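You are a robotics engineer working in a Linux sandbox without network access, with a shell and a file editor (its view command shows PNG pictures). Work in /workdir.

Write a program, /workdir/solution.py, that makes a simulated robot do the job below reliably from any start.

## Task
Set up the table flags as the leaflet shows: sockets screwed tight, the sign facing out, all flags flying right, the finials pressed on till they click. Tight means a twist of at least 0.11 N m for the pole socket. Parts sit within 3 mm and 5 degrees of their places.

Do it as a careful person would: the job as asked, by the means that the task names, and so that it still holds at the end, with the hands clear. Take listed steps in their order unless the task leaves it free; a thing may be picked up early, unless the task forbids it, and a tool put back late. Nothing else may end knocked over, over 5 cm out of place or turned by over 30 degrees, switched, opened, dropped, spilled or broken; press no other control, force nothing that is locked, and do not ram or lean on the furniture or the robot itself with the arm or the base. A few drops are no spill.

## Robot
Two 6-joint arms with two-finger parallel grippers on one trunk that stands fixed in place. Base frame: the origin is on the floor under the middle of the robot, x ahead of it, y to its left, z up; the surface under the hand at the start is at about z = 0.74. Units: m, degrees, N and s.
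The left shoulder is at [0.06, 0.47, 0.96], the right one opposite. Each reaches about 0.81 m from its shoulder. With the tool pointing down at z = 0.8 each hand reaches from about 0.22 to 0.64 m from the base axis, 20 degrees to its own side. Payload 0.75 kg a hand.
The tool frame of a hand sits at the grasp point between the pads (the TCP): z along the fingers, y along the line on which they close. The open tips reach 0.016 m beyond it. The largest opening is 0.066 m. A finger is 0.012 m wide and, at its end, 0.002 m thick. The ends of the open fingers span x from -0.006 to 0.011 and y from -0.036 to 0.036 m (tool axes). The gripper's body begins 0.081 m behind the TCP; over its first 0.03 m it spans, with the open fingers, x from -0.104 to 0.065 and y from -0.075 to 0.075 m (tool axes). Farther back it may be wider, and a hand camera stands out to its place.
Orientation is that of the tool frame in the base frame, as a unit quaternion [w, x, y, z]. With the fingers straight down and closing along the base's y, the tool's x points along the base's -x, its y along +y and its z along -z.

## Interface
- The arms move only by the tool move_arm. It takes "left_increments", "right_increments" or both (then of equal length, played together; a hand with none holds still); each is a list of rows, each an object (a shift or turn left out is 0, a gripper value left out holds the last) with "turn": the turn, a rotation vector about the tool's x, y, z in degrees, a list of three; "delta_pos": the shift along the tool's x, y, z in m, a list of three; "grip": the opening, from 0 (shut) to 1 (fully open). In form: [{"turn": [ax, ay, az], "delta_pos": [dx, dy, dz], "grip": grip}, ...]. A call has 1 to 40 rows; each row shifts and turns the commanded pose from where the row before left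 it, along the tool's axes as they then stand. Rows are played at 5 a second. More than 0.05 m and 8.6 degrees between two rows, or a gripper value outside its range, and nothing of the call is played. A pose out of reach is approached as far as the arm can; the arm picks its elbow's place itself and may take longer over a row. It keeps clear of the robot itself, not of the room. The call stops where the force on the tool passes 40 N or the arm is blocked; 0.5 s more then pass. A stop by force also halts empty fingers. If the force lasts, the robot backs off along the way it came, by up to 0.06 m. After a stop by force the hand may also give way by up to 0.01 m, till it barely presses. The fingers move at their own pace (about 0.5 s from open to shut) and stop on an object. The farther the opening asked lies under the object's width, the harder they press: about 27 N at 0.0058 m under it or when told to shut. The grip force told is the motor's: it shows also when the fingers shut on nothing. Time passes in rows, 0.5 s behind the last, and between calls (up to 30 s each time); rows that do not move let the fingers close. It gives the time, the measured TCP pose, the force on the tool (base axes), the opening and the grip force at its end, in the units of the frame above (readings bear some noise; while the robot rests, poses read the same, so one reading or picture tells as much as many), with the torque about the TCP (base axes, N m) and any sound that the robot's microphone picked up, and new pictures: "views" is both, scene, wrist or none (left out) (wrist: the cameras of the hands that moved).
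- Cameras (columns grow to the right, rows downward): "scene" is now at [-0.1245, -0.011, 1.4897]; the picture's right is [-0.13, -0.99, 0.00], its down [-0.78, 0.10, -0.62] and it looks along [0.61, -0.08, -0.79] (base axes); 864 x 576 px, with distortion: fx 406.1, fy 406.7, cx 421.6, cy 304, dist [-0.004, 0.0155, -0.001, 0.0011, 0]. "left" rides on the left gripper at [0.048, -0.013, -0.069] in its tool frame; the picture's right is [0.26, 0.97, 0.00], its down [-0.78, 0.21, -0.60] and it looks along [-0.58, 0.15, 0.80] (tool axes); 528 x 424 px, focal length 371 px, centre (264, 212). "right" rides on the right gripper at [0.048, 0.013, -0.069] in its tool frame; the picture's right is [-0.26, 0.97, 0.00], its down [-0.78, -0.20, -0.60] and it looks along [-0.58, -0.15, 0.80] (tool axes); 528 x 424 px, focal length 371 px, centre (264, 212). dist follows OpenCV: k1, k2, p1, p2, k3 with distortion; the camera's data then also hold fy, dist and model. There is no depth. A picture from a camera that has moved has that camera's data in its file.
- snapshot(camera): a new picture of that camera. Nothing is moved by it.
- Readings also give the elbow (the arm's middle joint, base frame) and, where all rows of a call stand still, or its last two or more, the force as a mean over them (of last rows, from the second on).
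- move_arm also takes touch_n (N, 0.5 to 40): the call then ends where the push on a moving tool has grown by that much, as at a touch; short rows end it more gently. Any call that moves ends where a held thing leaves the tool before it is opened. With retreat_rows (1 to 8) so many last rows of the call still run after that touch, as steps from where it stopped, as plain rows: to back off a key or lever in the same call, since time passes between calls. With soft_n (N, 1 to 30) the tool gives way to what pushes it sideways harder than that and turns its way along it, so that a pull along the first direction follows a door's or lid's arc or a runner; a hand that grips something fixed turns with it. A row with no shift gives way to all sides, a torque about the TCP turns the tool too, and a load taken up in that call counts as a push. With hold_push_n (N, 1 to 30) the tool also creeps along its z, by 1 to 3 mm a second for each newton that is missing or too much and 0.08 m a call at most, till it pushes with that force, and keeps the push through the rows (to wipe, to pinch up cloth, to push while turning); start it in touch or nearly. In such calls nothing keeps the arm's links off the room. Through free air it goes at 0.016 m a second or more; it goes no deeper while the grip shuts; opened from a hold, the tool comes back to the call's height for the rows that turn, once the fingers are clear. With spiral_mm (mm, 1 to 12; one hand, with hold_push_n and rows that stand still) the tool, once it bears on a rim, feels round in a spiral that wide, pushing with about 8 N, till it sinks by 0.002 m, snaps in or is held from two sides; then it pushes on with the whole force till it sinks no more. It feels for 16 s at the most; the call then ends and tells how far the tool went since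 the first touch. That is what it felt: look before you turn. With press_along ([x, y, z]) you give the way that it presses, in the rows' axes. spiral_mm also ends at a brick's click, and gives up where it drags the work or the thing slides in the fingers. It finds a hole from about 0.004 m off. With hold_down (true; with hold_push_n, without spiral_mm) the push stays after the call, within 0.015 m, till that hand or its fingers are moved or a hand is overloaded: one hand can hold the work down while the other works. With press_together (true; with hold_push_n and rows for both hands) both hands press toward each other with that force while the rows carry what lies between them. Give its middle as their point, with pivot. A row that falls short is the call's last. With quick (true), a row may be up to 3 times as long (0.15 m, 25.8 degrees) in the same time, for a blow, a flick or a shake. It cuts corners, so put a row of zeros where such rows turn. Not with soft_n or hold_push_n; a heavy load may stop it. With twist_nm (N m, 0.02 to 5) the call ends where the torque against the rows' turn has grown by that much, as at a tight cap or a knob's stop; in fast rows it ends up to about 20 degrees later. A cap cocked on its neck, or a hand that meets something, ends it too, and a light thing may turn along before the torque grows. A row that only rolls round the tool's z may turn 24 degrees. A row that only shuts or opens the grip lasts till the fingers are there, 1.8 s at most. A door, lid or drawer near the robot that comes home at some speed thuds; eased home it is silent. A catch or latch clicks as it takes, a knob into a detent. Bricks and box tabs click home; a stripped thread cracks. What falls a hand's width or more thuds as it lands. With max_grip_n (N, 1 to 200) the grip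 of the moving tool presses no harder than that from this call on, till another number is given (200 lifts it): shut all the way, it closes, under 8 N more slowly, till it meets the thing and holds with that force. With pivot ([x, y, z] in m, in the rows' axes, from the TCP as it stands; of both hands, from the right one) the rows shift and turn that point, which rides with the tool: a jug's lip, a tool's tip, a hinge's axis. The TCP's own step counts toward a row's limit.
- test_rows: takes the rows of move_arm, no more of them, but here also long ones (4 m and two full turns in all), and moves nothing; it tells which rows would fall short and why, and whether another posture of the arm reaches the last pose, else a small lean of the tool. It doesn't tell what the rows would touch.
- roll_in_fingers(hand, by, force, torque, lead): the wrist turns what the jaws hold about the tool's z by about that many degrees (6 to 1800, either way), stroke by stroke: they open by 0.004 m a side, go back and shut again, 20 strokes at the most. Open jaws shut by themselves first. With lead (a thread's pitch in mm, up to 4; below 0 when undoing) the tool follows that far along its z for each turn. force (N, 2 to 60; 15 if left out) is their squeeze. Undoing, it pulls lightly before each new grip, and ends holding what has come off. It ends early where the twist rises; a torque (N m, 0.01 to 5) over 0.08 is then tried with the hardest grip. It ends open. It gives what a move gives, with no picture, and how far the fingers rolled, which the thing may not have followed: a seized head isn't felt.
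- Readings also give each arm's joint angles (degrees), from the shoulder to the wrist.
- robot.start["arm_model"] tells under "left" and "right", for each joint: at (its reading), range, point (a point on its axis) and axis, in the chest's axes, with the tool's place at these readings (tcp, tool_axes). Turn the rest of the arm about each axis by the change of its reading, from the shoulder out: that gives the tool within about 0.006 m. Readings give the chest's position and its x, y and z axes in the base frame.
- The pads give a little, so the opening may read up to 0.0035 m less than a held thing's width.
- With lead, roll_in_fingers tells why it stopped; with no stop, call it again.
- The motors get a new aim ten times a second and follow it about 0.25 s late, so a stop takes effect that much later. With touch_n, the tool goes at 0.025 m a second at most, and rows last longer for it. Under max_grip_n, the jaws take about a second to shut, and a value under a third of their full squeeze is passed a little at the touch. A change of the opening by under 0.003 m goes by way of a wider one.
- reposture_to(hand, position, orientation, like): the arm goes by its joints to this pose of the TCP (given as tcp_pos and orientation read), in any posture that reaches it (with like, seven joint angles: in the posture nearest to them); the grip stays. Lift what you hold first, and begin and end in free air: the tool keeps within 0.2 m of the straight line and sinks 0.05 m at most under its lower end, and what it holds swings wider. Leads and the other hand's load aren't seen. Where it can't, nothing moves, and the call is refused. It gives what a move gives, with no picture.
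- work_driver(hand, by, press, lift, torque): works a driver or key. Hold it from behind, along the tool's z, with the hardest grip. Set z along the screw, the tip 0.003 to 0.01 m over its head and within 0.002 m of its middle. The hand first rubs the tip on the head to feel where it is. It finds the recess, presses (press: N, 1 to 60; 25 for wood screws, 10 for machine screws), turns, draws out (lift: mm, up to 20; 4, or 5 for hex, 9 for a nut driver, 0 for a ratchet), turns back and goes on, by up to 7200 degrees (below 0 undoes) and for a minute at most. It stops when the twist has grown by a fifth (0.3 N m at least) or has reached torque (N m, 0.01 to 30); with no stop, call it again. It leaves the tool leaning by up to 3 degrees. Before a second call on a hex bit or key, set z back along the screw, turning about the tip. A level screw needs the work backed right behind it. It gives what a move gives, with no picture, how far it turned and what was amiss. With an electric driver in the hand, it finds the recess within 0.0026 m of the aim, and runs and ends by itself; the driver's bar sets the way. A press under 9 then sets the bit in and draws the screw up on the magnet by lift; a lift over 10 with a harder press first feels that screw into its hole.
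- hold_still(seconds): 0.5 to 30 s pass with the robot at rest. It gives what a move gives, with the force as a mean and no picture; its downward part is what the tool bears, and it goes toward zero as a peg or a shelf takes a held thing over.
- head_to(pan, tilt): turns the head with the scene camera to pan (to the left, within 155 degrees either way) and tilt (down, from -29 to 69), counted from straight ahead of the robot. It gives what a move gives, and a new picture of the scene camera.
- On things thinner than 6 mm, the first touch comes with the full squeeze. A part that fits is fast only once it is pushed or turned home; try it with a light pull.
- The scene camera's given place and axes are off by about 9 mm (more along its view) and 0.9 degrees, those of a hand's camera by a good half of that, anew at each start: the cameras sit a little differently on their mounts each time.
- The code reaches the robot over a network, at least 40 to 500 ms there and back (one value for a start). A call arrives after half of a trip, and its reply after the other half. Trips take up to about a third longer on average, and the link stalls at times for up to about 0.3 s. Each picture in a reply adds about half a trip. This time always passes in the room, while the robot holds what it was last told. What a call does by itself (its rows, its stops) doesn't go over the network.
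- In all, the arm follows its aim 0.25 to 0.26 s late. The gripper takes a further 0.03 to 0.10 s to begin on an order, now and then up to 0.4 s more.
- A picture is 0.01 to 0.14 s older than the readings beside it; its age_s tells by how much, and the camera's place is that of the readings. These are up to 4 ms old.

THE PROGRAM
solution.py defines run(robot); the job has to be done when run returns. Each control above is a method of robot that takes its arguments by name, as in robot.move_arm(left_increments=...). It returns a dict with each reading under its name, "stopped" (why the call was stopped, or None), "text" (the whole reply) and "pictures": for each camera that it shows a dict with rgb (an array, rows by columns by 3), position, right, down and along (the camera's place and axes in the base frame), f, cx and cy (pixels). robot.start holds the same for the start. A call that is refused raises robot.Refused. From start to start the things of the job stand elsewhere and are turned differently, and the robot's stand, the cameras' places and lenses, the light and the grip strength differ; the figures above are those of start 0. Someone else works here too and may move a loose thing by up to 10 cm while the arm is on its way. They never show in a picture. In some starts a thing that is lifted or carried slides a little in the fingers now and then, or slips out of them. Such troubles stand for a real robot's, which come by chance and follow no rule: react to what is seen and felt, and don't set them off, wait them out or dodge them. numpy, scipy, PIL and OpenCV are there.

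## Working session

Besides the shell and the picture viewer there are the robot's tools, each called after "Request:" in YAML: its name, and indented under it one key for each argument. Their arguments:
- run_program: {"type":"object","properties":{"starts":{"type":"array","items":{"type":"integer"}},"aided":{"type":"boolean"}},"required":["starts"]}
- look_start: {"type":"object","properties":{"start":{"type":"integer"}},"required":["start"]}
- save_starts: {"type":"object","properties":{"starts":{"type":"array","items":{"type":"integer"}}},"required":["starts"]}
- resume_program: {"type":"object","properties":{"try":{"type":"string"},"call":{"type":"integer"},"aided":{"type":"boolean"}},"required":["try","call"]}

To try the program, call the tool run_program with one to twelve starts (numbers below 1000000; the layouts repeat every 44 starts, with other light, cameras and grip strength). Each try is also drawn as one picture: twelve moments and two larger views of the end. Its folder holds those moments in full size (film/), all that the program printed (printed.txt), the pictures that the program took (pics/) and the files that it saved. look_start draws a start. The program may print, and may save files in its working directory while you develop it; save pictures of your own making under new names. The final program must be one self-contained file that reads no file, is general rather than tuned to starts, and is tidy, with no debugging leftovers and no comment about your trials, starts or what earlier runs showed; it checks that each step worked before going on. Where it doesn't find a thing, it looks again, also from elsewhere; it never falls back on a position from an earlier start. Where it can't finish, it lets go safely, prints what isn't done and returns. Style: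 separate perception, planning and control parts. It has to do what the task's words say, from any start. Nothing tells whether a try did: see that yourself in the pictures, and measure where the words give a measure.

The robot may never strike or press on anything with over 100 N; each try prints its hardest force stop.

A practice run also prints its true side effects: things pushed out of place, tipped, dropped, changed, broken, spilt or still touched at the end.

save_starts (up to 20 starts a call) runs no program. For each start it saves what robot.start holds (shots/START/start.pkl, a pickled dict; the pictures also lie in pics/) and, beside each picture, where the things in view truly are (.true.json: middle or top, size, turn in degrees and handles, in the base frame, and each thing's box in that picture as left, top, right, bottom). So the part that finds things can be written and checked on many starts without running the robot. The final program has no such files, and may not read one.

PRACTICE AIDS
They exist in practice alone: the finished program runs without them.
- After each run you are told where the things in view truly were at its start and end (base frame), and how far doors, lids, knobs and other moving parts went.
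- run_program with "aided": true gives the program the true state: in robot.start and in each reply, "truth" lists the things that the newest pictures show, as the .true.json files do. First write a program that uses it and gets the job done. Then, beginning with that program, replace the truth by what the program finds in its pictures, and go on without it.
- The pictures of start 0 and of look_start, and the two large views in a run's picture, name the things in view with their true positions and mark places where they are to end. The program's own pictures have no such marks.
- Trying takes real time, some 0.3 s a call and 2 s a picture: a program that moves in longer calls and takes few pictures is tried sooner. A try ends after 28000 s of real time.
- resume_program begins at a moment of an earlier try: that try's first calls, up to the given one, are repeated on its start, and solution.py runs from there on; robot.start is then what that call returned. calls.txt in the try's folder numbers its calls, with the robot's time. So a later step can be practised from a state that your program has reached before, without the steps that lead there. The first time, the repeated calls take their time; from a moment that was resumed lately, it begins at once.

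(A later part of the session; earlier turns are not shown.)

```bash
cd /workdir; cat dev/p2_*.py dev/p2z*.py
```

```text
# ======================================================================================
# Perception
# ======================================================================================

EDGE_BIAS = 0.3


def yellowness(colour):
    return (colour[..., 0] + colour[..., 1] - 2 * colour[..., 2]) / (colour.sum(-1) + 30)


def lightness(colour):
    return np.log(colour.sum(-1) + 30)


TONES = {
    'brass': lambda colour: 2 * yellowness(colour),
    'red': lambda colour: 2 * (colour[..., 0] - colour[..., 1]) / (colour.sum(-1) + 30),
    'wood': lambda colour: 4 * yellowness(colour),
    'board': lambda colour: -6 * yellowness(colour),
    'bright': lightness,
    'dark': lambda colour: -lightness(colour),
}


def contrast(tone, inside, outside):
    """From 0 to 1: how much two colours look like a piece of this tone and its surround."""
    if tone == 'any':
        return np.clip(np.linalg.norm(inside - outside, axis=-1) / 35, 0, 1)
    return np.clip((TONES[tone](inside) - TONES[tone](outside)) / 0.35, 0, 1)


class View:
    """One picture. Its covers are the solids, in the camera's frame, that may hide things."""

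    def __init__(self, picture):
        self.rgb = np.asarray(picture['rgb'])
        self.focal = np.array([picture['f'], picture.get('fy', picture['f'])])
        self.centre = np.array([picture['cx'], picture['cy']]) - 0.5
        if np.any(picture.get('dist', 0)):
            lens = np.array([[self.focal[0], 0, self.centre[0]], [0, self.focal[1], self.centre[1]], [0, 0, 1]])
            self.rgb = cv2.undistort(self.rgb, lens, np.asarray(picture['dist'], float))
        self.smooth = cv2.GaussianBlur(self.rgb.astype(np.float32), (0, 0), 0.7)
        self.size = np.array(self.rgb.shape[1::-1])
        u, _, v = np.linalg.svd(np.c_[picture['right'], picture['down'], picture['along']])
        self.told = pose(picture['position'], u @ v)
        self.pose = self.told
        self.covers = []

    def behind(self, solids):
        """The same picture with these solids among its covers."""
        view = copy(self)
        view.covers = self.covers + [solid.at(inverse(self.pose)) for solid in solids]
        return view

    def pixels(self, points):
        return points[..., :2] / points[..., 2:] * self.focal + self.centre

    def colours(self, pixels):
        pixels = pixels.astype(np.float32)
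        return cv2.remap(self.smooth, pixels[..., 0], pixels[..., 1], cv2.INTER_LINEAR,
                         borderMode=cv2.BORDER_REPLICATE)

    def on_level(self, pixels, z):
        """Where the rays through the pixels meet the level plane at height z."""
        flat = (np.asarray(pixels) - self.centre) / self.focal
        rays = np.concatenate([flat, np.ones(flat.shape[:-1] + (1,))], -1) @ self.pose[:3, :3].T
        return self.pose[:3, 3] + rays * ((z - self.pose[2, 3]) / np.minimum(rays[..., 2:], -1e-6))

    def hull(self, points, near=0.012):
        """The corners of a convex piece's silhouette, in the camera's frame."""
        front = points[:, 2] > near
        if not front.any():
            return points[:0]
        if not front.all():
            a, b = points[front][:, None], points[~front][None]
            cut = a + (b - a) * (a[..., 2:] - near) / (a[..., 2:] - b[..., 2:])
            points = np.concatenate([points[front], cut.reshape(-1, 3)])
        return points[cv2.convexHull(self.pixels(points).astype(np.float32), returnPoints=False)[:, 0]]

    def hidden(self, points, margin=0.0008):
        result = np.zeros(len(points), bool)
        for cover in self.covers:
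            slope = points @ cover.planes[:, :3].T
            crossing = (margin - cover.planes[:, 3]) / np.where(slope == 0, 1e-12, slope)
            enter = np.where(slope < 0, crossing, 0).max(1, initial=0)
            result |= enter < np.where(slope >= 0, crossing, 1).min(1, initial=1)
        return result

    def outline(self, solids, to_camera, step=3.0):
        """Visible points along the solids' joint silhouette: (tone, points, outward normals) for each."""
        hulls = [self.hull(carry(to_camera, solid.points)) for solid in solids]
        rims = []
        for corners in hulls:
            pixels = self.pixels(corners)
            sides = np.roll(pixels, -1, 0) - pixels
            lengths = np.linalg.norm(sides, axis=1) + 1e-9
            rims.append((pixels, np.c_[sides[:, 1], -sides[:, 0]] / lengths[:, None], lengths))
        result = []
        for k, (corners, (_, normals, lengths)) in enumerate(zip(hulls, rims)):
            if len(corners) < 3:
                continue
            ends = np.r_[0, np.cumsum(lengths)]
            along = np.arange(step / 2, ends[-1], step)
            side = np.searchsorted(ends, along) - 1
            a, b = corners[side], np.roll(corners, -1, 0)[side]
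            share = ((along - ends[side]) / lengths[side])[:, None]
            points = a + (b - a) * share * a[:, 2:] / (share * a[:, 2:] + (1 - share) * b[:, 2:])
            pixels = self.pixels(points)
            keep = ((pixels > 4) & (pixels < self.size - 5)).all(1) & (points[:, 2] > 0.02)
            points, pixels, normals = points[keep], pixels[keep], normals[side[keep]]
            keep = ~self.hidden(points)
            for j, (others, outward, _) in enumerate(rims):
                if j != k and len(others) >= 3:
                    keep &= ((pixels + normals) @ outward.T - (others * outward).sum(1)).max(1) > 0
            if keep.any():
                result.append((solids[k].tone, points[keep], normals[keep]))
        return result

    def find_edges(self, tone, pixels, normals, reach):
        """For each outline point, the offset along its normal to the likeliest edge, and its weight."""
        steps = np.arange(-reach - 2, reach + 2.01, 0.5)
        line = pixels[:, None] + steps[:, None] * normals[:, None]
        aside = np.c_[-normals[:, 1], normals[:, 0]][:, None]
        colour = sum(self.colours(line + k * aside) for k in (-1, 0, 1)) / 3
        slope = np.linalg.norm(colour[:, 5:-3] - colour[:, 3:-5], axis=-1)
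        peak = np.zeros(slope.shape, bool)
        peak[:, 1:-1] = (slope[:, 1:-1] >= slope[:, :-2]) & (slope[:, 1:-1] > slope[:, 2:])
        weight = peak * contrast(tone, colour[:, :-8], colour[:, 8:]) * slope / (slope + 6)
        steps = steps[4:-4]
        best = np.clip((weight * np.exp(-0.8 * (steps / reach) ** 2)).argmax(1), 1, len(steps) - 2)
        row = np.arange(len(pixels))
        before, at, after = (slope[row, best + k] for k in (-1, 0, 1))
        fine = np.clip(0.5 * (before - after) / (before - 2 * at + after - 1e-9), -1, 1)
        return steps[best] + 0.5 * fine, weight[row, best]

    def motion(self, points):
        """Pixel shift of each point for a twist in the camera's frame: n x 2 x 6."""
        rows = np.zeros((len(points), 2, 3))
        rows[:, 0, 0], rows[:, 1, 1] = self.focal
        rows[:, :, 2] = -self.focal * points[:, :2] / points[:, 2:]
        rows /= points[:, 2, None, None]
        return np.concatenate([rows, np.cross(points[:, None], rows)], -1)


@dataclass
class Fit:
    """A fitted pose, its covariance in its own frame, and the share of the outline that edges bear out."""
    pose: np.ndarray
    covariance: np.ndarray
    support: float = 0.0
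    points: int = 0
    score: float = -np.inf

    @property
    def good(self):
        return self.support > 0.35 and self.points >= 12


@dataclass
class Sight:
    """Groups of solids seen in a view; to_camera takes the frame of the sought pose to the camera's."""
    view: View
    groups: list
    to_camera: np.ndarray

    def outlines(self, where, step=3.0):
        return [piece for solids in self.groups for piece in self.view.outline(solids, self.to_camera @ where, step)]


def sight_of(view, kind, guess, to_camera):
    """What is best to be seen of a part: the sign's white rim is often lost against the leaflet."""
    if kind != 'sign':
        return Sight(view, [SHAPES[kind]], to_camera)
    from_front = inverse(to_camera @ guess)[0, 3] < -0.05
    return Sight(view.behind(SLOT_RIM), [SIGN_FACE if from_front else SHAPES[kind]], to_camera)


def emphasis(count):
    """Long outlines must not outvote short ones, since their errors are not independent."""
    return min(1.0, np.sqrt(50 / count))


class Shifts:
    """Rates small changes of a pose quickly, by shifting its outline over the picture.

    A change is counted in standard deviations along modes, from the one that shows least to the one that shows most.
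    """

    def __init__(self, sight, where, covariance, step):
        self.view, self.where, self.pieces = sight.view, where, sight.outlines(where, step)
        self.step, self.modes, self.across = step, np.linalg.cholesky(covariance), np.zeros((1, 6))
        if self.pieces:
            points, normals = (np.concatenate([piece[k] for piece in self.pieces]) for k in (1, 2))
            shift = self.view.motion(points) @ adjoint(sight.to_camera @ where) @ self.modes
            across = np.einsum('ni,nij->nj', normals, shift)
            axes = np.linalg.eigh(across.T @ across)[1]
            self.shift, self.across, self.modes = shift @ axes, across @ axes, self.modes @ axes

    def rate(self, trials, width):
        score, first = np.zeros(len(trials)), 0
        for tone, part, outward in self.pieces:
            pick = np.unique(np.linspace(0, len(part) - 1, int(240 / self.step)).astype(int))
            moved = self.view.pixels(part[pick]) + np.einsum('nij,kj->kni', self.shift[first + pick], trials)
            inside, outside = (self.view.colours(moved + side * width * outward[pick]) for side in (-1, 1))
            count = len(part) * self.step / 3
            score += contrast(tone, inside, outside).mean(1) * count * emphasis(count)
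            first += len(part)
        return score

    def pose(self, trial):
        return self.where @ from_twist(self.modes @ trial)


def likely_poses(sight, guess, covariance, count):
    """Coarse search: shifts the outline over the picture as far as the covariance allows."""
    shifts = Shifts(sight, guess, covariance, step=6.0)
    size = np.sqrt(np.mean(shifts.across ** 2, axis=0))
    axes = [np.linspace(-3, 3, 2 * min(int(s * 1.2), most) + 1) if s > 0.85 and most else [0.0]
            for s, most in zip(size, (0, 0, 1, 3, 14, 16))]
    trials = np.array(list(product(*axes)))
    trials = trials[np.linalg.norm(trials, axis=1) < 3.6]
    score, found = shifts.rate(trials, 2.5) - 0.6 * (trials ** 2).sum(1), []
    while len(found) < count and np.isfinite(score).any():
        best = trials[score.argmax()]
        found.append(shifts.pose(best))
        score[(((trials - best) * size) ** 2).sum(1) < 25] = -np.inf
    return found


def other_poses(sight, where, covariance):
    """Where else the outline fits well, along each mode; a few short edges are easily matched wrongly."""
    shifts, found = Shifts(sight, where, covariance, step=3.0), []
    for mode, size in zip(np.eye(6), np.percentile(np.abs(shifts.across), 97, axis=0)):
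        pixels = np.arange(-25, 25.1, 0.7)
        pixels = pixels[(np.abs(pixels) < 4.5 * size) & (np.abs(pixels) > 1.8)]
        if len(pixels):
            trials = np.r_[0, pixels / size][:, None] * mode
            score = shifts.rate(trials, 1.5)
            peaks = [k for k in range(2, len(score) - 1) if score[k - 1] < score[k] >= score[k + 1]]
            found += [(score[k] / (score[0] + 1), shifts.pose(trials[k])) for k in peaks]
    return [where for share, where in sorted(found, key=lambda entry: -entry[0])[:4] if share > 0.75]


def refine(sights, start, guess, covariance, reaches=(7, 5, 3.5, 2.5, 2.5)):
    """Pulls the outlines onto the pictures' edges. A seventh unknown is how far blur swells an outline."""
    prior, where = block_diag(np.linalg.inv(covariance), 1 / EDGE_BIAS ** 2), start
    for reach in reaches:
        rows, offsets, weights, shares = [], [], [], []
        for sight in sights:
            to_camera = adjoint(sight.to_camera @ where)
            for tone, points, normals in sight.outlines(where):
                offset, weight = sight.view.find_edges(tone, sight.view.pixels(points), normals, reach)
                motion = np.einsum('ni,nij->nj', normals, sight.view.motion(points)) @ to_camera
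                rows.append(np.c_[motion, np.ones(len(points))])
                offsets.append(offset)
                weights.append(weight)
                shares.append(np.full(len(points), emphasis(len(points))))
        if not rows:
            return Fit(guess, covariance)
        rows, offsets, weights, shares = map(np.concatenate, (rows, offsets, weights, shares))
        away, step = np.r_[to_twist(inverse(guess) @ where), 0], np.zeros(7)
        for _ in range(4):
            left = offsets - rows @ step
            trust = weights * shares / (1 + (left / (0.3 * reach)) ** 2) ** 2 / (0.35 * reach) ** 2
            information = rows.T @ (rows * trust[:, None]) + prior
            step = np.linalg.solve(information, rows.T @ (trust * offsets) - prior @ away)
        where = where @ from_twist(step[:6])
    agree = np.minimum(weights / 0.35, 1) * np.exp(-0.5 * (offsets - rows @ step) ** 2)
    score = agree @ shares - 0.5 * (away + step) @ prior @ (away + step)
    return Fit(where, np.linalg.inv(information)[:6, :6], agree @ shares / shares.sum(), len(agree), score)


def fit_pose(sights, guess, covariance, tries=3):
    """The pose near the guess at which the solids best explain the pictures."""
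    def best(fits):
        return max(fits, key=lambda fit: fit.score)

    fit = best(refine(sights, start, guess, covariance) for start in likely_poses(sights[0], guess, covariance, tries))
    for _ in range(2):
        others = other_poses(sights[0], fit.pose, covariance)
        last, fit = fit, best([fit] + [refine(sights, start, guess, covariance, (3.5, 2.5, 2.5)) for start in others])
        if fit.score < last.score + 2:
            break
    return fit


def find_board(view):
    """The board's pose in the base frame, from a picture of the scene camera, or None. Sets the view's pose."""
    pieces = [(BOARD, 1.0), (PLINTH, 1.0), (SLOT_RIM, 0.5)]
    best = -np.inf, None
    for x, y, yaw in product((0.35, 0.45, 0.55), (-0.2, -0.1, 0, 0.1), (-8, -4, 0, 4, 8)):
        where = pose([x, y, 0], turn_z(yaw * DEG))
        shifts = np.array(list(product(np.arange(-5, 5.1, 1), np.arange(-5, 5.1, 1), [0]))) * 0.01
        score = np.zeros(len(shifts))
        for solids, weight in pieces:
            for tone, points, normals in view.outline(solids, inverse(view.told) @ where, step=12.0):
                pixels = view.pixels(points + (shifts @ view.told[:3, :3])[:, None])
                edge = contrast(tone, view.colours(pixels - 4 * normals), view.colours(pixels + 4 * normals))
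                score += weight * edge.mean(1)
        best = max(best, (score.max(), shifted(where, shifts[score.argmax()])), key=lambda entry: entry[0])
    guess = best[1]
    doubt = spread(np.array([8, 8, 1]), np.array([0.1, 0.1, 2.5])) + seen_from(inverse(guess) @ view.told, spread(9, 0.7))
    groups = [BOARD, PLINTH, SLOT_RIM] + [[solid] for solid in WOODWORK[:3]]
    fit = fit_pose([Sight(view, groups, inverse(view.told))], guess, doubt, tries=4)
    if fit.support < 0.4:
        return None
    view.pose = inverse(fit.pose) @ view.told
    level = turn_between(fit.pose[:3, 2], UP)
    origin = view.told[:3, 3] + level @ (fit.pose[:3, 3] - view.told[:3, 3])
    return pose(origin * [1, 1, 0], level @ fit.pose[:3, :3])


BOARD_COLOUR = np.array([73, 77, 79])
# For each colour: its hue and how far that may stray, in degrees, and its usual saturation.
PAINTS = {'brass': (44, 16, 0.5), 'teal': (177, 25, 0.55), 'orange': (25, 10, 0.7), 'purple': (275, 35, 0.35),
          'red': (6, 14, 0.5)}
PAINTED = {'socket': SHAPES['socket'], 'finial': SHAPES['finial'], 'pole': SHAPES['pole'][:1],
           'flag': SHAPES['flag'][1:], 'sign': SHAPES['sign']}


def surface_z(spot):
    """The height of what a loose part rests on at this spot."""
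    solid = FURNITURE[:3]
    return solid[((solid[:, 0, :2] < spot[:2]) & (spot[:2] < solid[:, 1, :2])).all(1), 1, 2].max(initial=TABLE_Z)


def resting_poses(kind):
    """The ways in which a part can stand or lie, with the middle of its paint over the origin."""
    turns = [turn_z(yaw * DEG) for yaw in {'flag': range(0, 360, 10), 'sign': range(-90, 90, 10)}.get(kind, [0])]
    if kind in ROUND:
        turns += [turn_z(yaw * DEG) @ turn_y(np.pi / 2) for yaw in range(0, 360, 10 if kind == 'pole' else 30)]
    points = np.concatenate([solid.points for solid in SHAPES[kind]])
    paint = np.concatenate([solid.points for solid in PAINTED[kind]])
    middle = (paint.min(0) + paint.max(0)) / 2
    return [(pose(np.r_[-(r @ middle)[:2], -(points @ r[2]).min()], r), middle) for r in turns]


class Survey:
    """Finds the loose parts by their colours in a picture of the scene camera."""

    def __init__(self, view):
        self.view, self.to_camera = view, inverse(view.pose)
        board = np.median(view.smooth[self.mask(BOARD) > 0], axis=0)
        balanced = view.smooth * (BOARD_COLOUR / board / 255).astype(np.float32)
        self.hue, self.saturation, _ = cv2.split(cv2.cvtColor(balanced, cv2.COLOR_RGB2HSV))
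        self.open = self.mask([block((-300, 165), (-540, 560), (740, 790)), block((-300, 100), (-420, 0), (740, 825))])
        self.explain(SLOT_RIM + WOODWORK)

    def mask(self, solids):
        """How much of each pixel the solids cover."""
        result = np.zeros(self.view.size[::-1], np.uint8)
        for solid in solids:
            corners = self.view.pixels(self.view.hull(carry(self.to_camera, solid.points)))
            cv2.fillConvexPoly(result, np.round(corners * 16).astype(np.int32), 1, shift=4)
        return result.astype(np.float32)

    def explain(self, solids):
        """Takes what is known out of the search."""
        self.open *= 1 - cv2.dilate(self.mask(solids), np.ones((3, 3)))

    def paint(self, colour):
        hue, stray, saturation = PAINTS[colour]
        return (np.abs((self.hue - hue + 180) % 360 - 180) < stray) * np.clip(4 * self.saturation / saturation - 2.6, 0, 1)

    def shows(self, part):
        """The share of a part's paint that is seen where the part should be."""
        mask = self.mask([solid.at(part.pose) for solid in PAINTED[part.kind]])
        return (mask * self.paint(part.colour)).sum() / max(mask.sum(), 1)

    def match(self, kind, paint, pixel, rest, middle):
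        """Slides one resting pose's silhouette round a pixel: (how well it covers the paint, pose)."""
        height, spot = carry(rest, middle)[2], np.array([0, 0, BOARD_Z])
        for _ in range(2):
            spot = self.view.on_level(pixel, surface_z(spot) + height)
        where = shifted(rest, spot - height * UP)
        mask = self.mask([solid.at(where) for solid in PAINTED[kind]])
        x, y, w, h = cv2.boundingRect(mask.astype(np.uint8))
        reach = 10
        if min(x, y) < reach + 2 or (self.view.size - [x + w, y + h]).min() < reach + 2:
            return 0.0, where
        shape = mask[y - 2:y + h + 2, x - 2:x + w + 2]
        window = np.s_[y - 2 - reach:y + h + 2 + reach, x - 2 - reach:x + w + 2 + reach]
        inside, around, known = (cv2.matchTemplate(image[window], template, cv2.TM_CCORR) for image, template in (
            (paint, shape), (paint, cv2.dilate(shape, np.ones((5, 5))) - shape), (1 - self.open, shape)))
        score = inside / (shape.sum() - 0.5 * known + around) * (0.88 + 0.12 * rest[2, 2])
        _, best, _, place = cv2.minMaxLoc(score)
        return best, shifted(where, self.view.on_level(pixel + np.array(place) - reach, spot[2]) - spot)

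    def search(self, kind, colour):
        """The likeliest pose for a part that is not yet accounted for, or None."""
        paint = (self.paint(colour) * self.open).astype(np.float32)
        _, _, stats, pixels = cv2.connectedComponentsWithStats((paint > 0.5).astype(np.uint8))
        found = [self.match(kind, paint, pixel, *rest) for pixel in pixels[1:][stats[1:, cv2.CC_STAT_AREA] >= 8]
                 for rest in resting_poses(kind)]
        found = sorted(found, key=lambda entry: -entry[0])
        if not found or found[0][0] < 0.25:
            return None
        if kind in SET_DOWN:
            return found[0][1]
        sight = Sight(self.view, [SHAPES[kind]], self.to_camera)
        fits = [refine([sight], where, where, resting_doubt(where, 4, 4), (3.5, 2.5, 2.5))
                for score, where in found[:40] if score > 0.7 * found[0][0]]
        return max(fits, key=lambda fit: fit.score).pose


def identify(view, kind, spot):
    """How a small part stands or lies near a spot, from a close picture."""
    sight, fits = Sight(view, [SHAPES[kind]], inverse(view.pose)), []
    for rest, _ in resting_poses(kind):
        where = shifted(rest, np.r_[spot[:2], surface_z(spot)])
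        doubt = resting_doubt(where, 8, 1, 2, 1) if rest[2, 2] > 0.5 else resting_doubt(where, 8, 12, 4, 12)
        middle = pose(HEIGHT[kind] / 2 * UP)
        fits.append(fit_pose([sight], where, seen_from(middle, doubt), tries=2))
    return max(fits, key=lambda fit: fit.score * fit.support)


def resting_doubt(where, shift, yaw, lift=0.5, tilt=0.3):
    """The covariance, in its own frame, of a part that may have slid and turned on its surface."""
    level = spread(np.array([shift, shift, lift]), np.array([tilt, tilt, yaw]))
    return seen_from(pose(rotation=where[:3, :3].T), level)
```

```bash
cd /workdir; cat dev/p3_*.py dev/p3z*.py
```

```text
# ======================================================================================
# Planning
# ======================================================================================

JOINT_LOW = np.array([-170, -95, 20, -165, -100, -168]) * DEG
JOINT_HIGH = np.array([170, 67, 165, 165, 120, 168]) * DEG
JOINT_SAG = np.array([0, 1.08, 0.51, 0, 0.4, 0]) * DEG
JOINT_SLACK = np.array([0.21, 0, 0, 0.06, 0.06, 0.3]) * DEG
JOINT_LOADED_SLACK = np.array([0, 0.70, 0.39, 0, 0, 0]) * DEG
JOINT_STIFFNESS = np.array([50, 265, 227, 10, 37, 10.0])
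ROBOT_DECK = np.array([(-1, -1, 0), (0.19, 1, 0.835)])
UPPER_ARM, FOREARM, HAND_LENGTH = np.array([0.0596, 0, 0.3]), 0.3, 0.1997


def grip_axes(heading, lean):
    """Tool axes for fingers that close level and lean from straight down toward the heading."""
    return turn_z(heading) @ turn_y(-lean) @ np.diag([-1.0, 1.0, -1.0])


class Linkage:
    """The nominal kinematics of one arm in the robot's base frame."""

    def __init__(self, side):
        self.sign = -1 if side == 'left' else 1
        self.shoulder = np.array([0.06, -0.47 * self.sign, 0.96])

    def chain(self, q):
        """The tool's pose, a point on each joint's axis, and these axes."""
        waist = turn_z(self.sign * q[0])
        fore = waist @ turn_y(q[1] + q[2])
        rolled = fore @ turn_z(self.sign * q[3])
        tool = rolled @ turn_y(q[4]) @ turn_z(self.sign * q[5])
        elbow = self.shoulder + waist @ turn_y(q[1]) @ UPPER_ARM
        wrist = elbow + FOREARM * fore[:, 2]
        points = np.array([self.shoulder, self.shoulder, elbow, wrist, wrist, wrist])
        axes = np.array([self.sign * UP, waist[:, 1], waist[:, 1], self.sign * fore[:, 2], rolled[:, 1],
                         self.sign * tool[:, 2]])
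        return pose(wrist + HAND_LENGTH * tool[:, 2], tool), points, axes

    def tool(self, q):
        return self.chain(q)[0]

    def jacobian(self, q, point=(0, 0, 0)):
        """The shift of a point on the tool and the tool's turn, in base axes, for each joint's turn."""
        tool, points, axes = self.chain(q)
        return np.r_[np.cross(axes, carry(tool, point) - points).T, axes.T]

    def levers(self, q):
        """Roughly, how hard the arm's weight turns each joint."""
        tool, points, axes = self.chain(q)
        middle = points[3] + 0.1 * tool[:3, 2]
        return np.cross(middle - points, -UP)[:, None].dot(axes.T)[np.arange(6), 0, np.arange(6)] / [1, .5, .3, .1, .1, 1]

    def joints(self, tool):
        """Joint angles for a tool pose, or None where the wrist is out of reach."""
        wrist = tool[:3, 3] - HAND_LENGTH * tool[:3, 2] - self.shoulder
        upper, crook = np.linalg.norm(UPPER_ARM), np.arctan2(UPPER_ARM[0], UPPER_ARM[2])
        cosine = (wrist @ wrist - upper ** 2 - FOREARM ** 2) / (2 * upper * FOREARM)
        if abs(cosine) > 1:
            return None
        bend, waist = np.arccos(cosine), np.arctan2(wrist[1], wrist[0])
        rise = (np.arctan2(np.hypot(wrist[0], wrist[1]), wrist[2])
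                - np.arctan2(FOREARM * np.sin(bend), upper + FOREARM * cosine))
        rest = (turn_z(waist) @ turn_y(rise + bend)).T @ tool[:3, :3]
        return np.array([self.sign * waist, rise - crook, bend + crook, self.sign * np.arctan2(rest[1, 2], rest[0, 2]),
                         np.arccos(np.clip(rest[2, 2], -1, 1)), self.sign * np.arctan2(rest[2, 1], -rest[2, 0])])


class Calibration:
    """Learns from the hand's pictures where the tool truly is for given joint readings.

    A Kalman filter over the base's place, the joints' zeros, their sag and play, and a
    remainder that holds only near the posture of the last picture.
    """
    BASE, ZERO, SAG, PLAY, REST = (slice(k, k + 6) for k in range(0, 30, 6))
    REST_SPREAD = spread(1.0, 0.35)
    PICTURE_SPREAD = spread(0.35, 0.15)

    def __init__(self, linkage, base):
        self.linkage, self.base = linkage, base
        self.state = np.zeros(30)
        deviations = np.r_[[0.010] * 3, [0.006, 0.006, 0.012], np.array([1.2, 1.2, 1.5, 2.5, 2.5, 2.5]) * DEG,
                           np.array([0, 0.5, 0.5, 0.5, 0.5, 0]) * DEG, np.array([0.1, 0.1, 0.1, 0.3, 0.3, 0.3]) * DEG]
        self.covariance = np.diag(np.r_[deviations ** 2, np.diag(self.REST_SPREAD)])
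        self.anchor = np.zeros(6)

    def _nearness(self, q):
        return np.exp(-0.5 * np.sum(((q - self.anchor) / ([0.3] * 3 + [0.7] * 3)) ** 2))

    def _bend(self, state, q, drift):
        return state[self.ZERO] + state[self.SAG] * self.linkage.levers(q) + state[self.PLAY] * drift

    def true_tool(self, q, drift, state=None):
        state = self.state if state is None else state
        return (from_twist(state[self.BASE]) @ self.base @ self.linkage.tool(q + self._bend(state, q, drift))
                @ from_twist(state[self.REST] * self._nearness(q)))

    def joints(self, tool, drift=0.0):
        """The joint readings at which the tool truly has this pose, or None."""
        goal = inverse(from_twist(self.state[self.BASE]) @ self.base) @ tool
        q = self.linkage.joints(goal)
        for _ in range(2):
            if q is None:
                return None
            true = self.linkage.joints(goal @ from_twist(-self.state[self.REST] * self._nearness(q)))
            q = None if true is None else true - self._bend(self.state, q, drift)
        return q

    def predict(self, q, drift):
        """Moves the remainder to this posture; gives the tool's pose and its covariance."""
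        fade = np.ones(30)
        fade[self.REST] = self._nearness(q)
        self.state *= fade
        self.covariance *= np.outer(fade, fade)
        self.covariance[self.REST, self.REST] += (1 - fade[-1] ** 2) * self.REST_SPREAD
        self.anchor = q
        tool = self.true_tool(q, drift)
        self.effect = np.array([to_twist(inverse(tool) @ self.true_tool(q, drift, self.state + 1e-5 * axis))
                                for axis in np.eye(30)]).T / 1e-5
        return tool, self.effect @ self.covariance @ self.effect.T + self.PICTURE_SPREAD

    def loosen(self):
        """Allows for the plinth having crept, since all places are reckoned from it."""
        self.covariance[self.BASE, self.BASE] += spread(np.array([2.0, 2.0, 0]), np.array([0, 0, 0.5]))

    def correct(self, error, before, after):
        """Takes in that a picture moved the predicted pose by error and shrank its covariance."""
        gain = self.covariance @ self.effect.T @ np.linalg.inv(before)
        self.state += gain @ error
        self.covariance -= gain @ (before - after) @ gain.T


def between(start, goal, count):
    """Poses on the straight way from start to goal, without the start."""
    swing = Rotation.from_matrix(goal[:3, :3] @ start[:3, :3].T).as_rotvec()
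    return [pose(start[:3, 3] + share * (goal[:3, 3] - start[:3, 3]), turn(share * swing) @ start[:3, :3])
            for share in np.arange(1, count + 1) / count]


def gap(a, b):
    """Distance and angle between two poses."""
    twist = to_twist(inverse(a) @ b)
    return np.linalg.norm(twist[:3]), np.linalg.norm(twist[3:])


def hand_beads(opening):
    finger = FINGER_BEADS + [0, opening / 2, 0, 0]
    return np.r_[finger, finger * [1, -1, 1, 1], BODY_BEADS]


def strain(q):
    """Grows near the arm's full stretch, the wrist's dead point and the joints' ends."""
    beyond = np.array([(55 * DEG - q[2]) / 20, (30 * DEG - q[4]) / 15, (q[4] - 95 * DEG) / 20, (abs(q[3]) - 90 * DEG) / 50,
                       (abs(q[5]) - 120 * DEG) / 35, (q[2] - 145 * DEG) / 15]) / DEG
    return np.sum(np.maximum(beyond, 0) ** 2) + 0.05 * (q[3] ** 2 + q[5] ** 2)


def crowding(clearance):
    return np.inf if clearance < 0.001 else 3 * max(0, 1 - clearance / 0.012) ** 2


class Space:
    """Tells which postures and ways are free for one arm, with its hand and load as given."""

    def __init__(self, calibration, moving, obstacles):
        self.calibration, self.moving, self.obstacles = calibration, moving, obstacles
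        self.boxes = np.r_[FURNITURE, [ROBOT_DECK + calibration.base[:3, 3]]]

    def posture(self, tool):
        """Joint readings for a tool pose, or None if it is out of range or near the wrist's dead point."""
        q = self.calibration.joints(tool)
        if q is None or (q < JOINT_LOW).any() or (q > JOINT_HIGH).any() or q[4] < 10 * DEG:
            return None
        return q

    def spheres(self, q):
        tool = self.calibration.true_tool(q, 0.0)
        nominal, joints, _ = self.calibration.linkage.chain(q)
        elbow, wrist = carry(tool @ inverse(nominal), joints[2:4])
        return np.r_[carry_beads(tool, self.moving), np.c_[np.linspace(wrist, elbow, 7), np.full(7, 0.035)]]

    def clearance(self, q):
        spheres = self.spheres(q)
        centres, radii = spheres[:, :3], spheres[:, 3:]
        beyond = np.maximum(self.boxes[:, 0] - centres[:, None], centres[:, None] - self.boxes[:, 1])
        to_boxes = np.linalg.norm(np.maximum(beyond, 0), axis=-1) + np.minimum(beyond.max(-1), 0)
        to_beads = cdist(centres, self.obstacles[:, :3]) - self.obstacles[:, 3]
        return min((to_boxes - radii).min(), (to_beads - radii).min())

    def easiest(self, choices, dislike=lambda run: 0.0, keep=0.0):
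        """Of several runs of tool poses, the one with the most ease and room beyond keep: (cost, run)."""
        rated = []
        for run in choices:
            postures = list(takewhile(lambda q: q is not None, map(self.posture, run)))
            if len(postures) == len(run):
                rated.append((max(map(strain, postures)) + dislike(run), postures, run))
        best = np.inf, None
        for cost, postures, run in sorted(rated, key=lambda entry: entry[0]):
            if cost < best[0]:
                cost += crowding(min(map(self.clearance, postures)) - keep)
                best = min(best, (cost, run), key=lambda entry: entry[0])
        return best

    def steps(self, start, goal, length, angle):
        """Evenly spaced postures from start to goal, without the start."""
        linkage = self.calibration.linkage
        sweep = [linkage.tool(q) for q in np.linspace(start, goal, 7)]
        shift, swing = 6 * np.max([gap(a, b) for a, b in zip(sweep, sweep[1:])], axis=0)
        count = int(max(shift / length, swing / angle, np.abs(goal - start).max() / (1.5 * angle))) + 1
        return list(np.linspace(start, goal, count + 1)[1:])

    def route(self, start, goal, margin=0.02):
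        """Postures to pass on the way from start to goal, the goal included, or None."""
        ends = [(self.calibration.true_tool(q, 0.0), self.clearance(q)) for q in (start, goal)]
        known = {}

        def free(a, b):
            key = (a.tobytes(), b.tobytes())
            if key not in known:
                known[key] = all(self.clearance(q) > needed(q) for q in self.steps(a, b, 0.012, 5 * DEG))
            return known[key]

        def needed(q):
            place = self.calibration.true_tool(q, 0.0)[:3, 3]
            return min([margin] + [0.7 * room - 0.001 + 0.1 * np.linalg.norm(place - tool[:3, 3]) for tool, room in ends])

        def lifted(tool):
            back = unit((carry(self.calibration.base, self.calibration.linkage.shoulder) - tool[:3, 3]) * [1, 1, 0])
            offsets = [rise * UP + pull * back for rise in (0, 0.05, 0.1, 0.17, 0.25) for pull in (0, 0.07, 0.15)]
            postures = [self.posture(shifted(tool, offset)) for offset in offsets[1:]]
            return [[]] + [[q] for q in postures if q is not None]

        ways = [[start] + a + b + [goal] for a in lifted(ends[0][0]) for b in lifted(ends[1][0])]
        for way in sorted(ways, key=lambda way: len(way) * 0.1 + np.abs(np.diff(way, axis=0))[:, :3].sum()):
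            if all(free(a, b) for a, b in zip(way, way[1:])):
                return way[1:]
        return None


PAD = np.array([0.003, 0.0, 0.006])
STAND_OFF = 0.045
OPENING = {'socket': 0.040, 'finial': 0.036, 'pole': 0.030, 'flag': 0.034, 'sign': 0.024}


@dataclass(eq=False)
class Grasp:
    """A way to hold a part: the part's pose in the tool's frame, and how much it is disliked."""
    in_hand: np.ndarray
    cost: float


def grasp(height, lean, cost=0.0, heading=0, aside=0, short=0, shallow=0):
    """The pads meet at this height on the part, or short of it; in mm and degrees, and in the part's axes."""
    axes = grip_axes(heading * DEG, lean * DEG)
    spot = np.array([0, aside, height]) - turn_z(heading * DEG)[:, 0] * short - axes[:, 2] * shallow
    return Grasp(inverse(pose(spot * MM - axes @ PAD, axes)), cost)


FITTING_GRASPS = {
    'socket': ([grasp(29, lean, (lean / 50) ** 2) for lean in range(0, 71, 10)]
               + [grasp(29, lean, 0.5 + (lean / 50) ** 2, shallow=4) for lean in (50, 60, 70)]),
    'finial': ([grasp(20.4, lean, ((lean - 35) / 40) ** 2) for lean in range(10, 91, 10)]
               + [grasp(20.4, lean, 0.5 + ((lean - 35) / 40) ** 2, shallow=4.5) for lean in range(40, 91, 10)]),
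    'pole': [grasp(52, lean, ((lean - 50) / 30) ** 2) for lean in (50, 60, 70)],
    'flag': ([grasp(height, lean, ((lean - 50) / 40) ** 2 + (off / 45) ** 4, -90 + off, short=abs(off) / 13)
              for height, lean in ((30, 40), (30, 50), (35, 60), (45, 70)) for off in (-30, -15, 0, 15, 30, 40)]
             + [grasp(60, lean, 0.5 + (off / 15) ** 2, 90 + off) for lean in (10, 20, 30) for off in (-10, 0)]),
    'sign': [grasp(24, lean, (lean / 50) ** 2 + (aside / 50) ** 2, 90 * side, -aside * side)
             for lean in (0, 15, 30, 45) for side in (1, -1) for aside in (0, 20, 40)],
}
PASSING_GRASPS = dict(FITTING_GRASPS,
                      pole=[grasp(height, lean, ((lean - 50) / 40) ** 2) for height in (130, 155) for lean in (30, 45, 60, 75, 90)],
                      flag=[grasp(58, lean, 0.0, 90, -80) for lean in (0, 15, 30, 45)])


def on_cloth(kind, in_hand):
    return kind == 'flag' and carry(inverse(in_hand), PAD)[1] < -0.03


def tool_poses(kind, where, in_hand):
    """The tool's poses, with the fingers closing level, that hold a part at this pose."""
    spins = np.arange(0, 360, 10) * DEG if kind in ROUND else [0.0]
    tools = [where @ pose(rotation=turn_z(angle)) @ inverse(in_hand) for angle in spins]
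    return [tool for tool in tools if abs(tool[2, 1]) < 0.09 or kind not in ROUND]


def backed(tool, distance=STAND_OFF):
    return tool @ pose([0, 0, -distance])


def visit(space, kind, where, rise, in_hand):
    """The easiest way to take or leave a part that goes up by rise: (cost, tool pose, raised tool pose).

    A flag turns on its pole, so high up it may fly another way.
    """
    def moved(tool, swing, height):
        return shifted(where, height * UP) @ pose(rotation=turn_z(swing * DEG)) @ inverse(where) @ tool

    swings = range(-45, 46, 15) if kind == 'flag' and rise > HEIGHT[kind] else [0]
    runs = ([tool, backed(tool), moved(tool, swing, rise)] + [moved(tool, swing, 0.0)] * bool(swing)
            for tool in tool_poses(kind, where, in_hand) for swing in swings)
    cost, run = space.easiest(runs, dislike=lambda run: gap(run[0], run[2])[1])
    return (cost, run[0], run[2]) if run else (cost, None, None)


def viewpoint(space, mount, spot, slope, width=0.0, across=None):
    """A tool pose whose camera has a clear sight of a spot and so much round it: (cost, pose).

    The camera looks down at about the given slope and, if it can, at right angles to across.
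    """
    def aimed(heading, lean, distance):
        axes = grip_axes(heading * DEG, lean * DEG)
        ray = axes @ mount[:3, :3] @ unit([0, -0.28 if width else -0.12, 1])
        return [pose(spot - distance * ray - axes @ mount[:3, 3], axes)]

    def dislike(run):
        line = carry(run[0], mount[:3, 3]) - spot
        distance, ray = np.linalg.norm(line), unit(line)
        sight = spot + np.arange(0.03, distance, 0.008)[:, None] * ray
        blocked = (cdist(sight, space.obstacles[:, :3]) - space.obstacles[:, 3]).min() < 0.005
        skew = 0.0 if across is None else ray @ unit(across * [1, 1, 0])
        return (5 * blocked + 6 * skew ** 2 + 6 * (np.arcsin(ray[2]) - slope) ** 2
                + ((distance - 0.13 - 0.45 * width) / 0.12) ** 2)

    choices = (aimed(*entry) for entry in product(range(-100, 101, 10), range(-20, 71, 15), (0.14, 0.18, 0.23, 0.29)))
    cost, run = space.easiest(choices, dislike, keep=0.012)
    return cost, run and run[0]


def outward(hand, spot):
    """The heading from a hand's shoulder to a spot."""
    away = spot - carry(hand.calibration.base, hand.linkage.shoulder)
    return np.arctan2(away[1], away[0])


def calibration_poses(hand):
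    """Unlike tool poses from which the plinth is in full view, the farthest first."""
    sign = hand.linkage.sign
    for aside, slope, width, heading in ((0.02, 50, 0.35, 10), (0.06, 70, 0.2, 50), (0.04, 40, 0.15, 25)):
        spot, across = np.array([0.06, -sign * aside, PLINTH_Z]), turn_z(sign * heading * DEG)[:, 1]
        tool = viewpoint(hand.space(FULL_OPENING), hand.mount, spot, slope * DEG, width, across)[1]
        if tool is not None:
            yield tool


@dataclass
class Arc:
    """The headings between which a hand can turn a socket, and the one that points away from its shoulder."""
    merit: float = -np.inf
    hand: object = None
    lean: float = 0.0
    low: float = 0.0
    high: float = 0.0
    outward: float = 0.0


def neck_grasp(lean):
    return grasp(28, lean)


def base_grasp(lean):
    """The fingertips on a socket's base, with their lowest corner just clear of the plinth."""
    return grasp(2.4 + 3.9 * np.cos(lean * DEG) + 6.4 * np.sin(lean * DEG), lean, shallow=5)


def widest_arc(hand, socket):
    space, best = hand.space(0.030, ignore=[socket, hand.other]), Arc()
    away = outward(hand, socket.foot)
    headings = away + np.arange(-100, 101, 5) * DEG
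    for lean in range(0, 71, 10):
        tools = [pose(socket.foot, turn_z(heading)) @ inverse(neck_grasp(lean).in_hand) for heading in headings]
        free = [space.easiest([[tool]])[0] < 2.5 for tool in tools]
        for is_free, group in groupby(zip(free, headings), key=lambda entry: entry[0]):
            run = [heading for _, heading in group]
            if is_free and len(run) > 4:
                merit = run[-1] - run[0] - 0.7 * lean * DEG
                best = max(best, Arc(merit, hand, lean, run[0], run[-1], away), key=lambda arc: arc.merit)
    return best


LIFT = 0.035


@dataclass
class Carry:
    """How a part gets to its place: the hand that takes it, and where it passes it on, if it must."""
    cost: float = np.inf
    hand: object = None
    hold: Grasp = None
    station: np.ndarray = None


def stations(part, base, parts):
    """Poses between the two arms at which a part can change hands: on the board, or in the air."""
    middle = base[1, 3]
    if part.kind not in SET_DOWN:
        return [pose([base[0, 3] + x, middle + y, z], turn_z(yaw * DEG)) for x, y, z in
                product((0.24, 0.30), (-0.06, 0, 0.06), (0.86,)) for yaw in ((0,) if part.kind in ROUND else (-20, 0, 20))]
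    spots = [np.array([x, middle + y, BOARD_Z]) for x, y in product((-0.125, -0.085, -0.045), (-0.1, -0.05, 0, 0.05, 0.1))]
    others = np.concatenate([FIXED_BEADS] + [carry_beads(other.pose, BEADS[other.kind]) for other in parts if other is not part])
    return [pose(spot) for spot in spots if cdist([spot], others[:, :3]).min() > 0.045]


def grasp_costs(space, kind, grasps, where, rise):
    """The cost of each grasp that can take or leave a part at this pose."""
    costs = {hold: visit(space, kind, where, rise, hold.in_hand)[0] for hold in grasps}
    return {hold: cost for hold, cost in costs.items() if np.isfinite(cost)}


def best_grasp(space, kind, costs, where, rise):
    """Of grasps with their costs so far, the best that also serves at this pose: (cost, grasp, tool pose)."""
    best = np.inf, None, None
    for hold in sorted(costs, key=lambda hold: costs[hold] + hold.cost):
        if costs[hold] + hold.cost < best[0]:
            cost, tool, _ = visit(space, kind, where, rise, hold.in_hand)
            best = min(best, (costs[hold] + hold.cost + cost, hold, tool), key=lambda entry: entry[0])
    return best


def plan_carry(hands, part, seat, rise):
    """The easiest way to bring a part, loose or held, to a seat that it goes down into from rise above."""
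    kind, best = part.kind, Carry()
    holder = next((hand for hand in hands if hand.load is part), None)
    spaces = {hand: hand.space(OPENING[kind], ignore=[part, hand.other]) for hand in hands}
    fits = {hand: grasp_costs(spaces[hand], kind, FITTING_GRASPS[kind], seat, rise) for hand in hands}
    if holder and np.isfinite(visit(spaces[holder], kind, seat, rise, holder.in_hand)[0]) and not on_cloth(kind, holder.in_hand):
        return Carry(0.0, holder)
    for hand in [] if holder else hands:
        cost, hold, _ = best_grasp(spaces[hand], kind, fits[hand], part.pose, LIFT)
        best = min(best, Carry(cost, hand, hold), key=lambda way: way.cost)
    passing = 2.0
    for taker in hands:
        giver, lift = taker.other, LIFT if kind in SET_DOWN else 0.0
        if not fits[taker] or best.cost < passing + min(cost + hold.cost for hold, cost in fits[taker].items()):
            continue
        if holder:
            picks = {Grasp(holder.in_hand, 0.0): 0.0} if giver is holder else {}
        else:
            picks = grasp_costs(spaces[giver], kind, PASSING_GRASPS[kind], part.pose, LIFT)
        for station in stations(part, giver.calibration.base, giver.parts):
            first, hold, tool = best_grasp(spaces[giver], kind, picks, station, lift)
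            if first + passing < best.cost:
                there = [] if kind in SET_DOWN else [giver.spheres(tool), giver.spheres(backed(tool))]
                space = taker.space(OPENING[kind], ignore=[part, giver], also=there)
                second = best_grasp(space, kind, fits[taker], station, lift)[0]
                best = min(best, Carry(first + passing + second, giver, hold, station), key=lambda way: way.cost)
    return best


def plan_swing(hands, flag):
    """The hand and tool pose with which a flag on its pole is best turned to fly to the right."""
    best = np.inf, None, None
    upright = flag.pose @ pose(rotation=turn_z(-yaw_of(flag.pose)))
    for hand in hands:
        space = hand.space(OPENING['flag'], ignore=[flag, hand.other])
        costs = grasp_costs(space, 'flag', FITTING_GRASPS['flag'], upright, 0.0)
        cost, _, tool = best_grasp(space, 'flag', costs, flag.pose, 0.0)
        best = min(best, (cost, hand, tool), key=lambda entry: entry[0])
    return best[1:]
```

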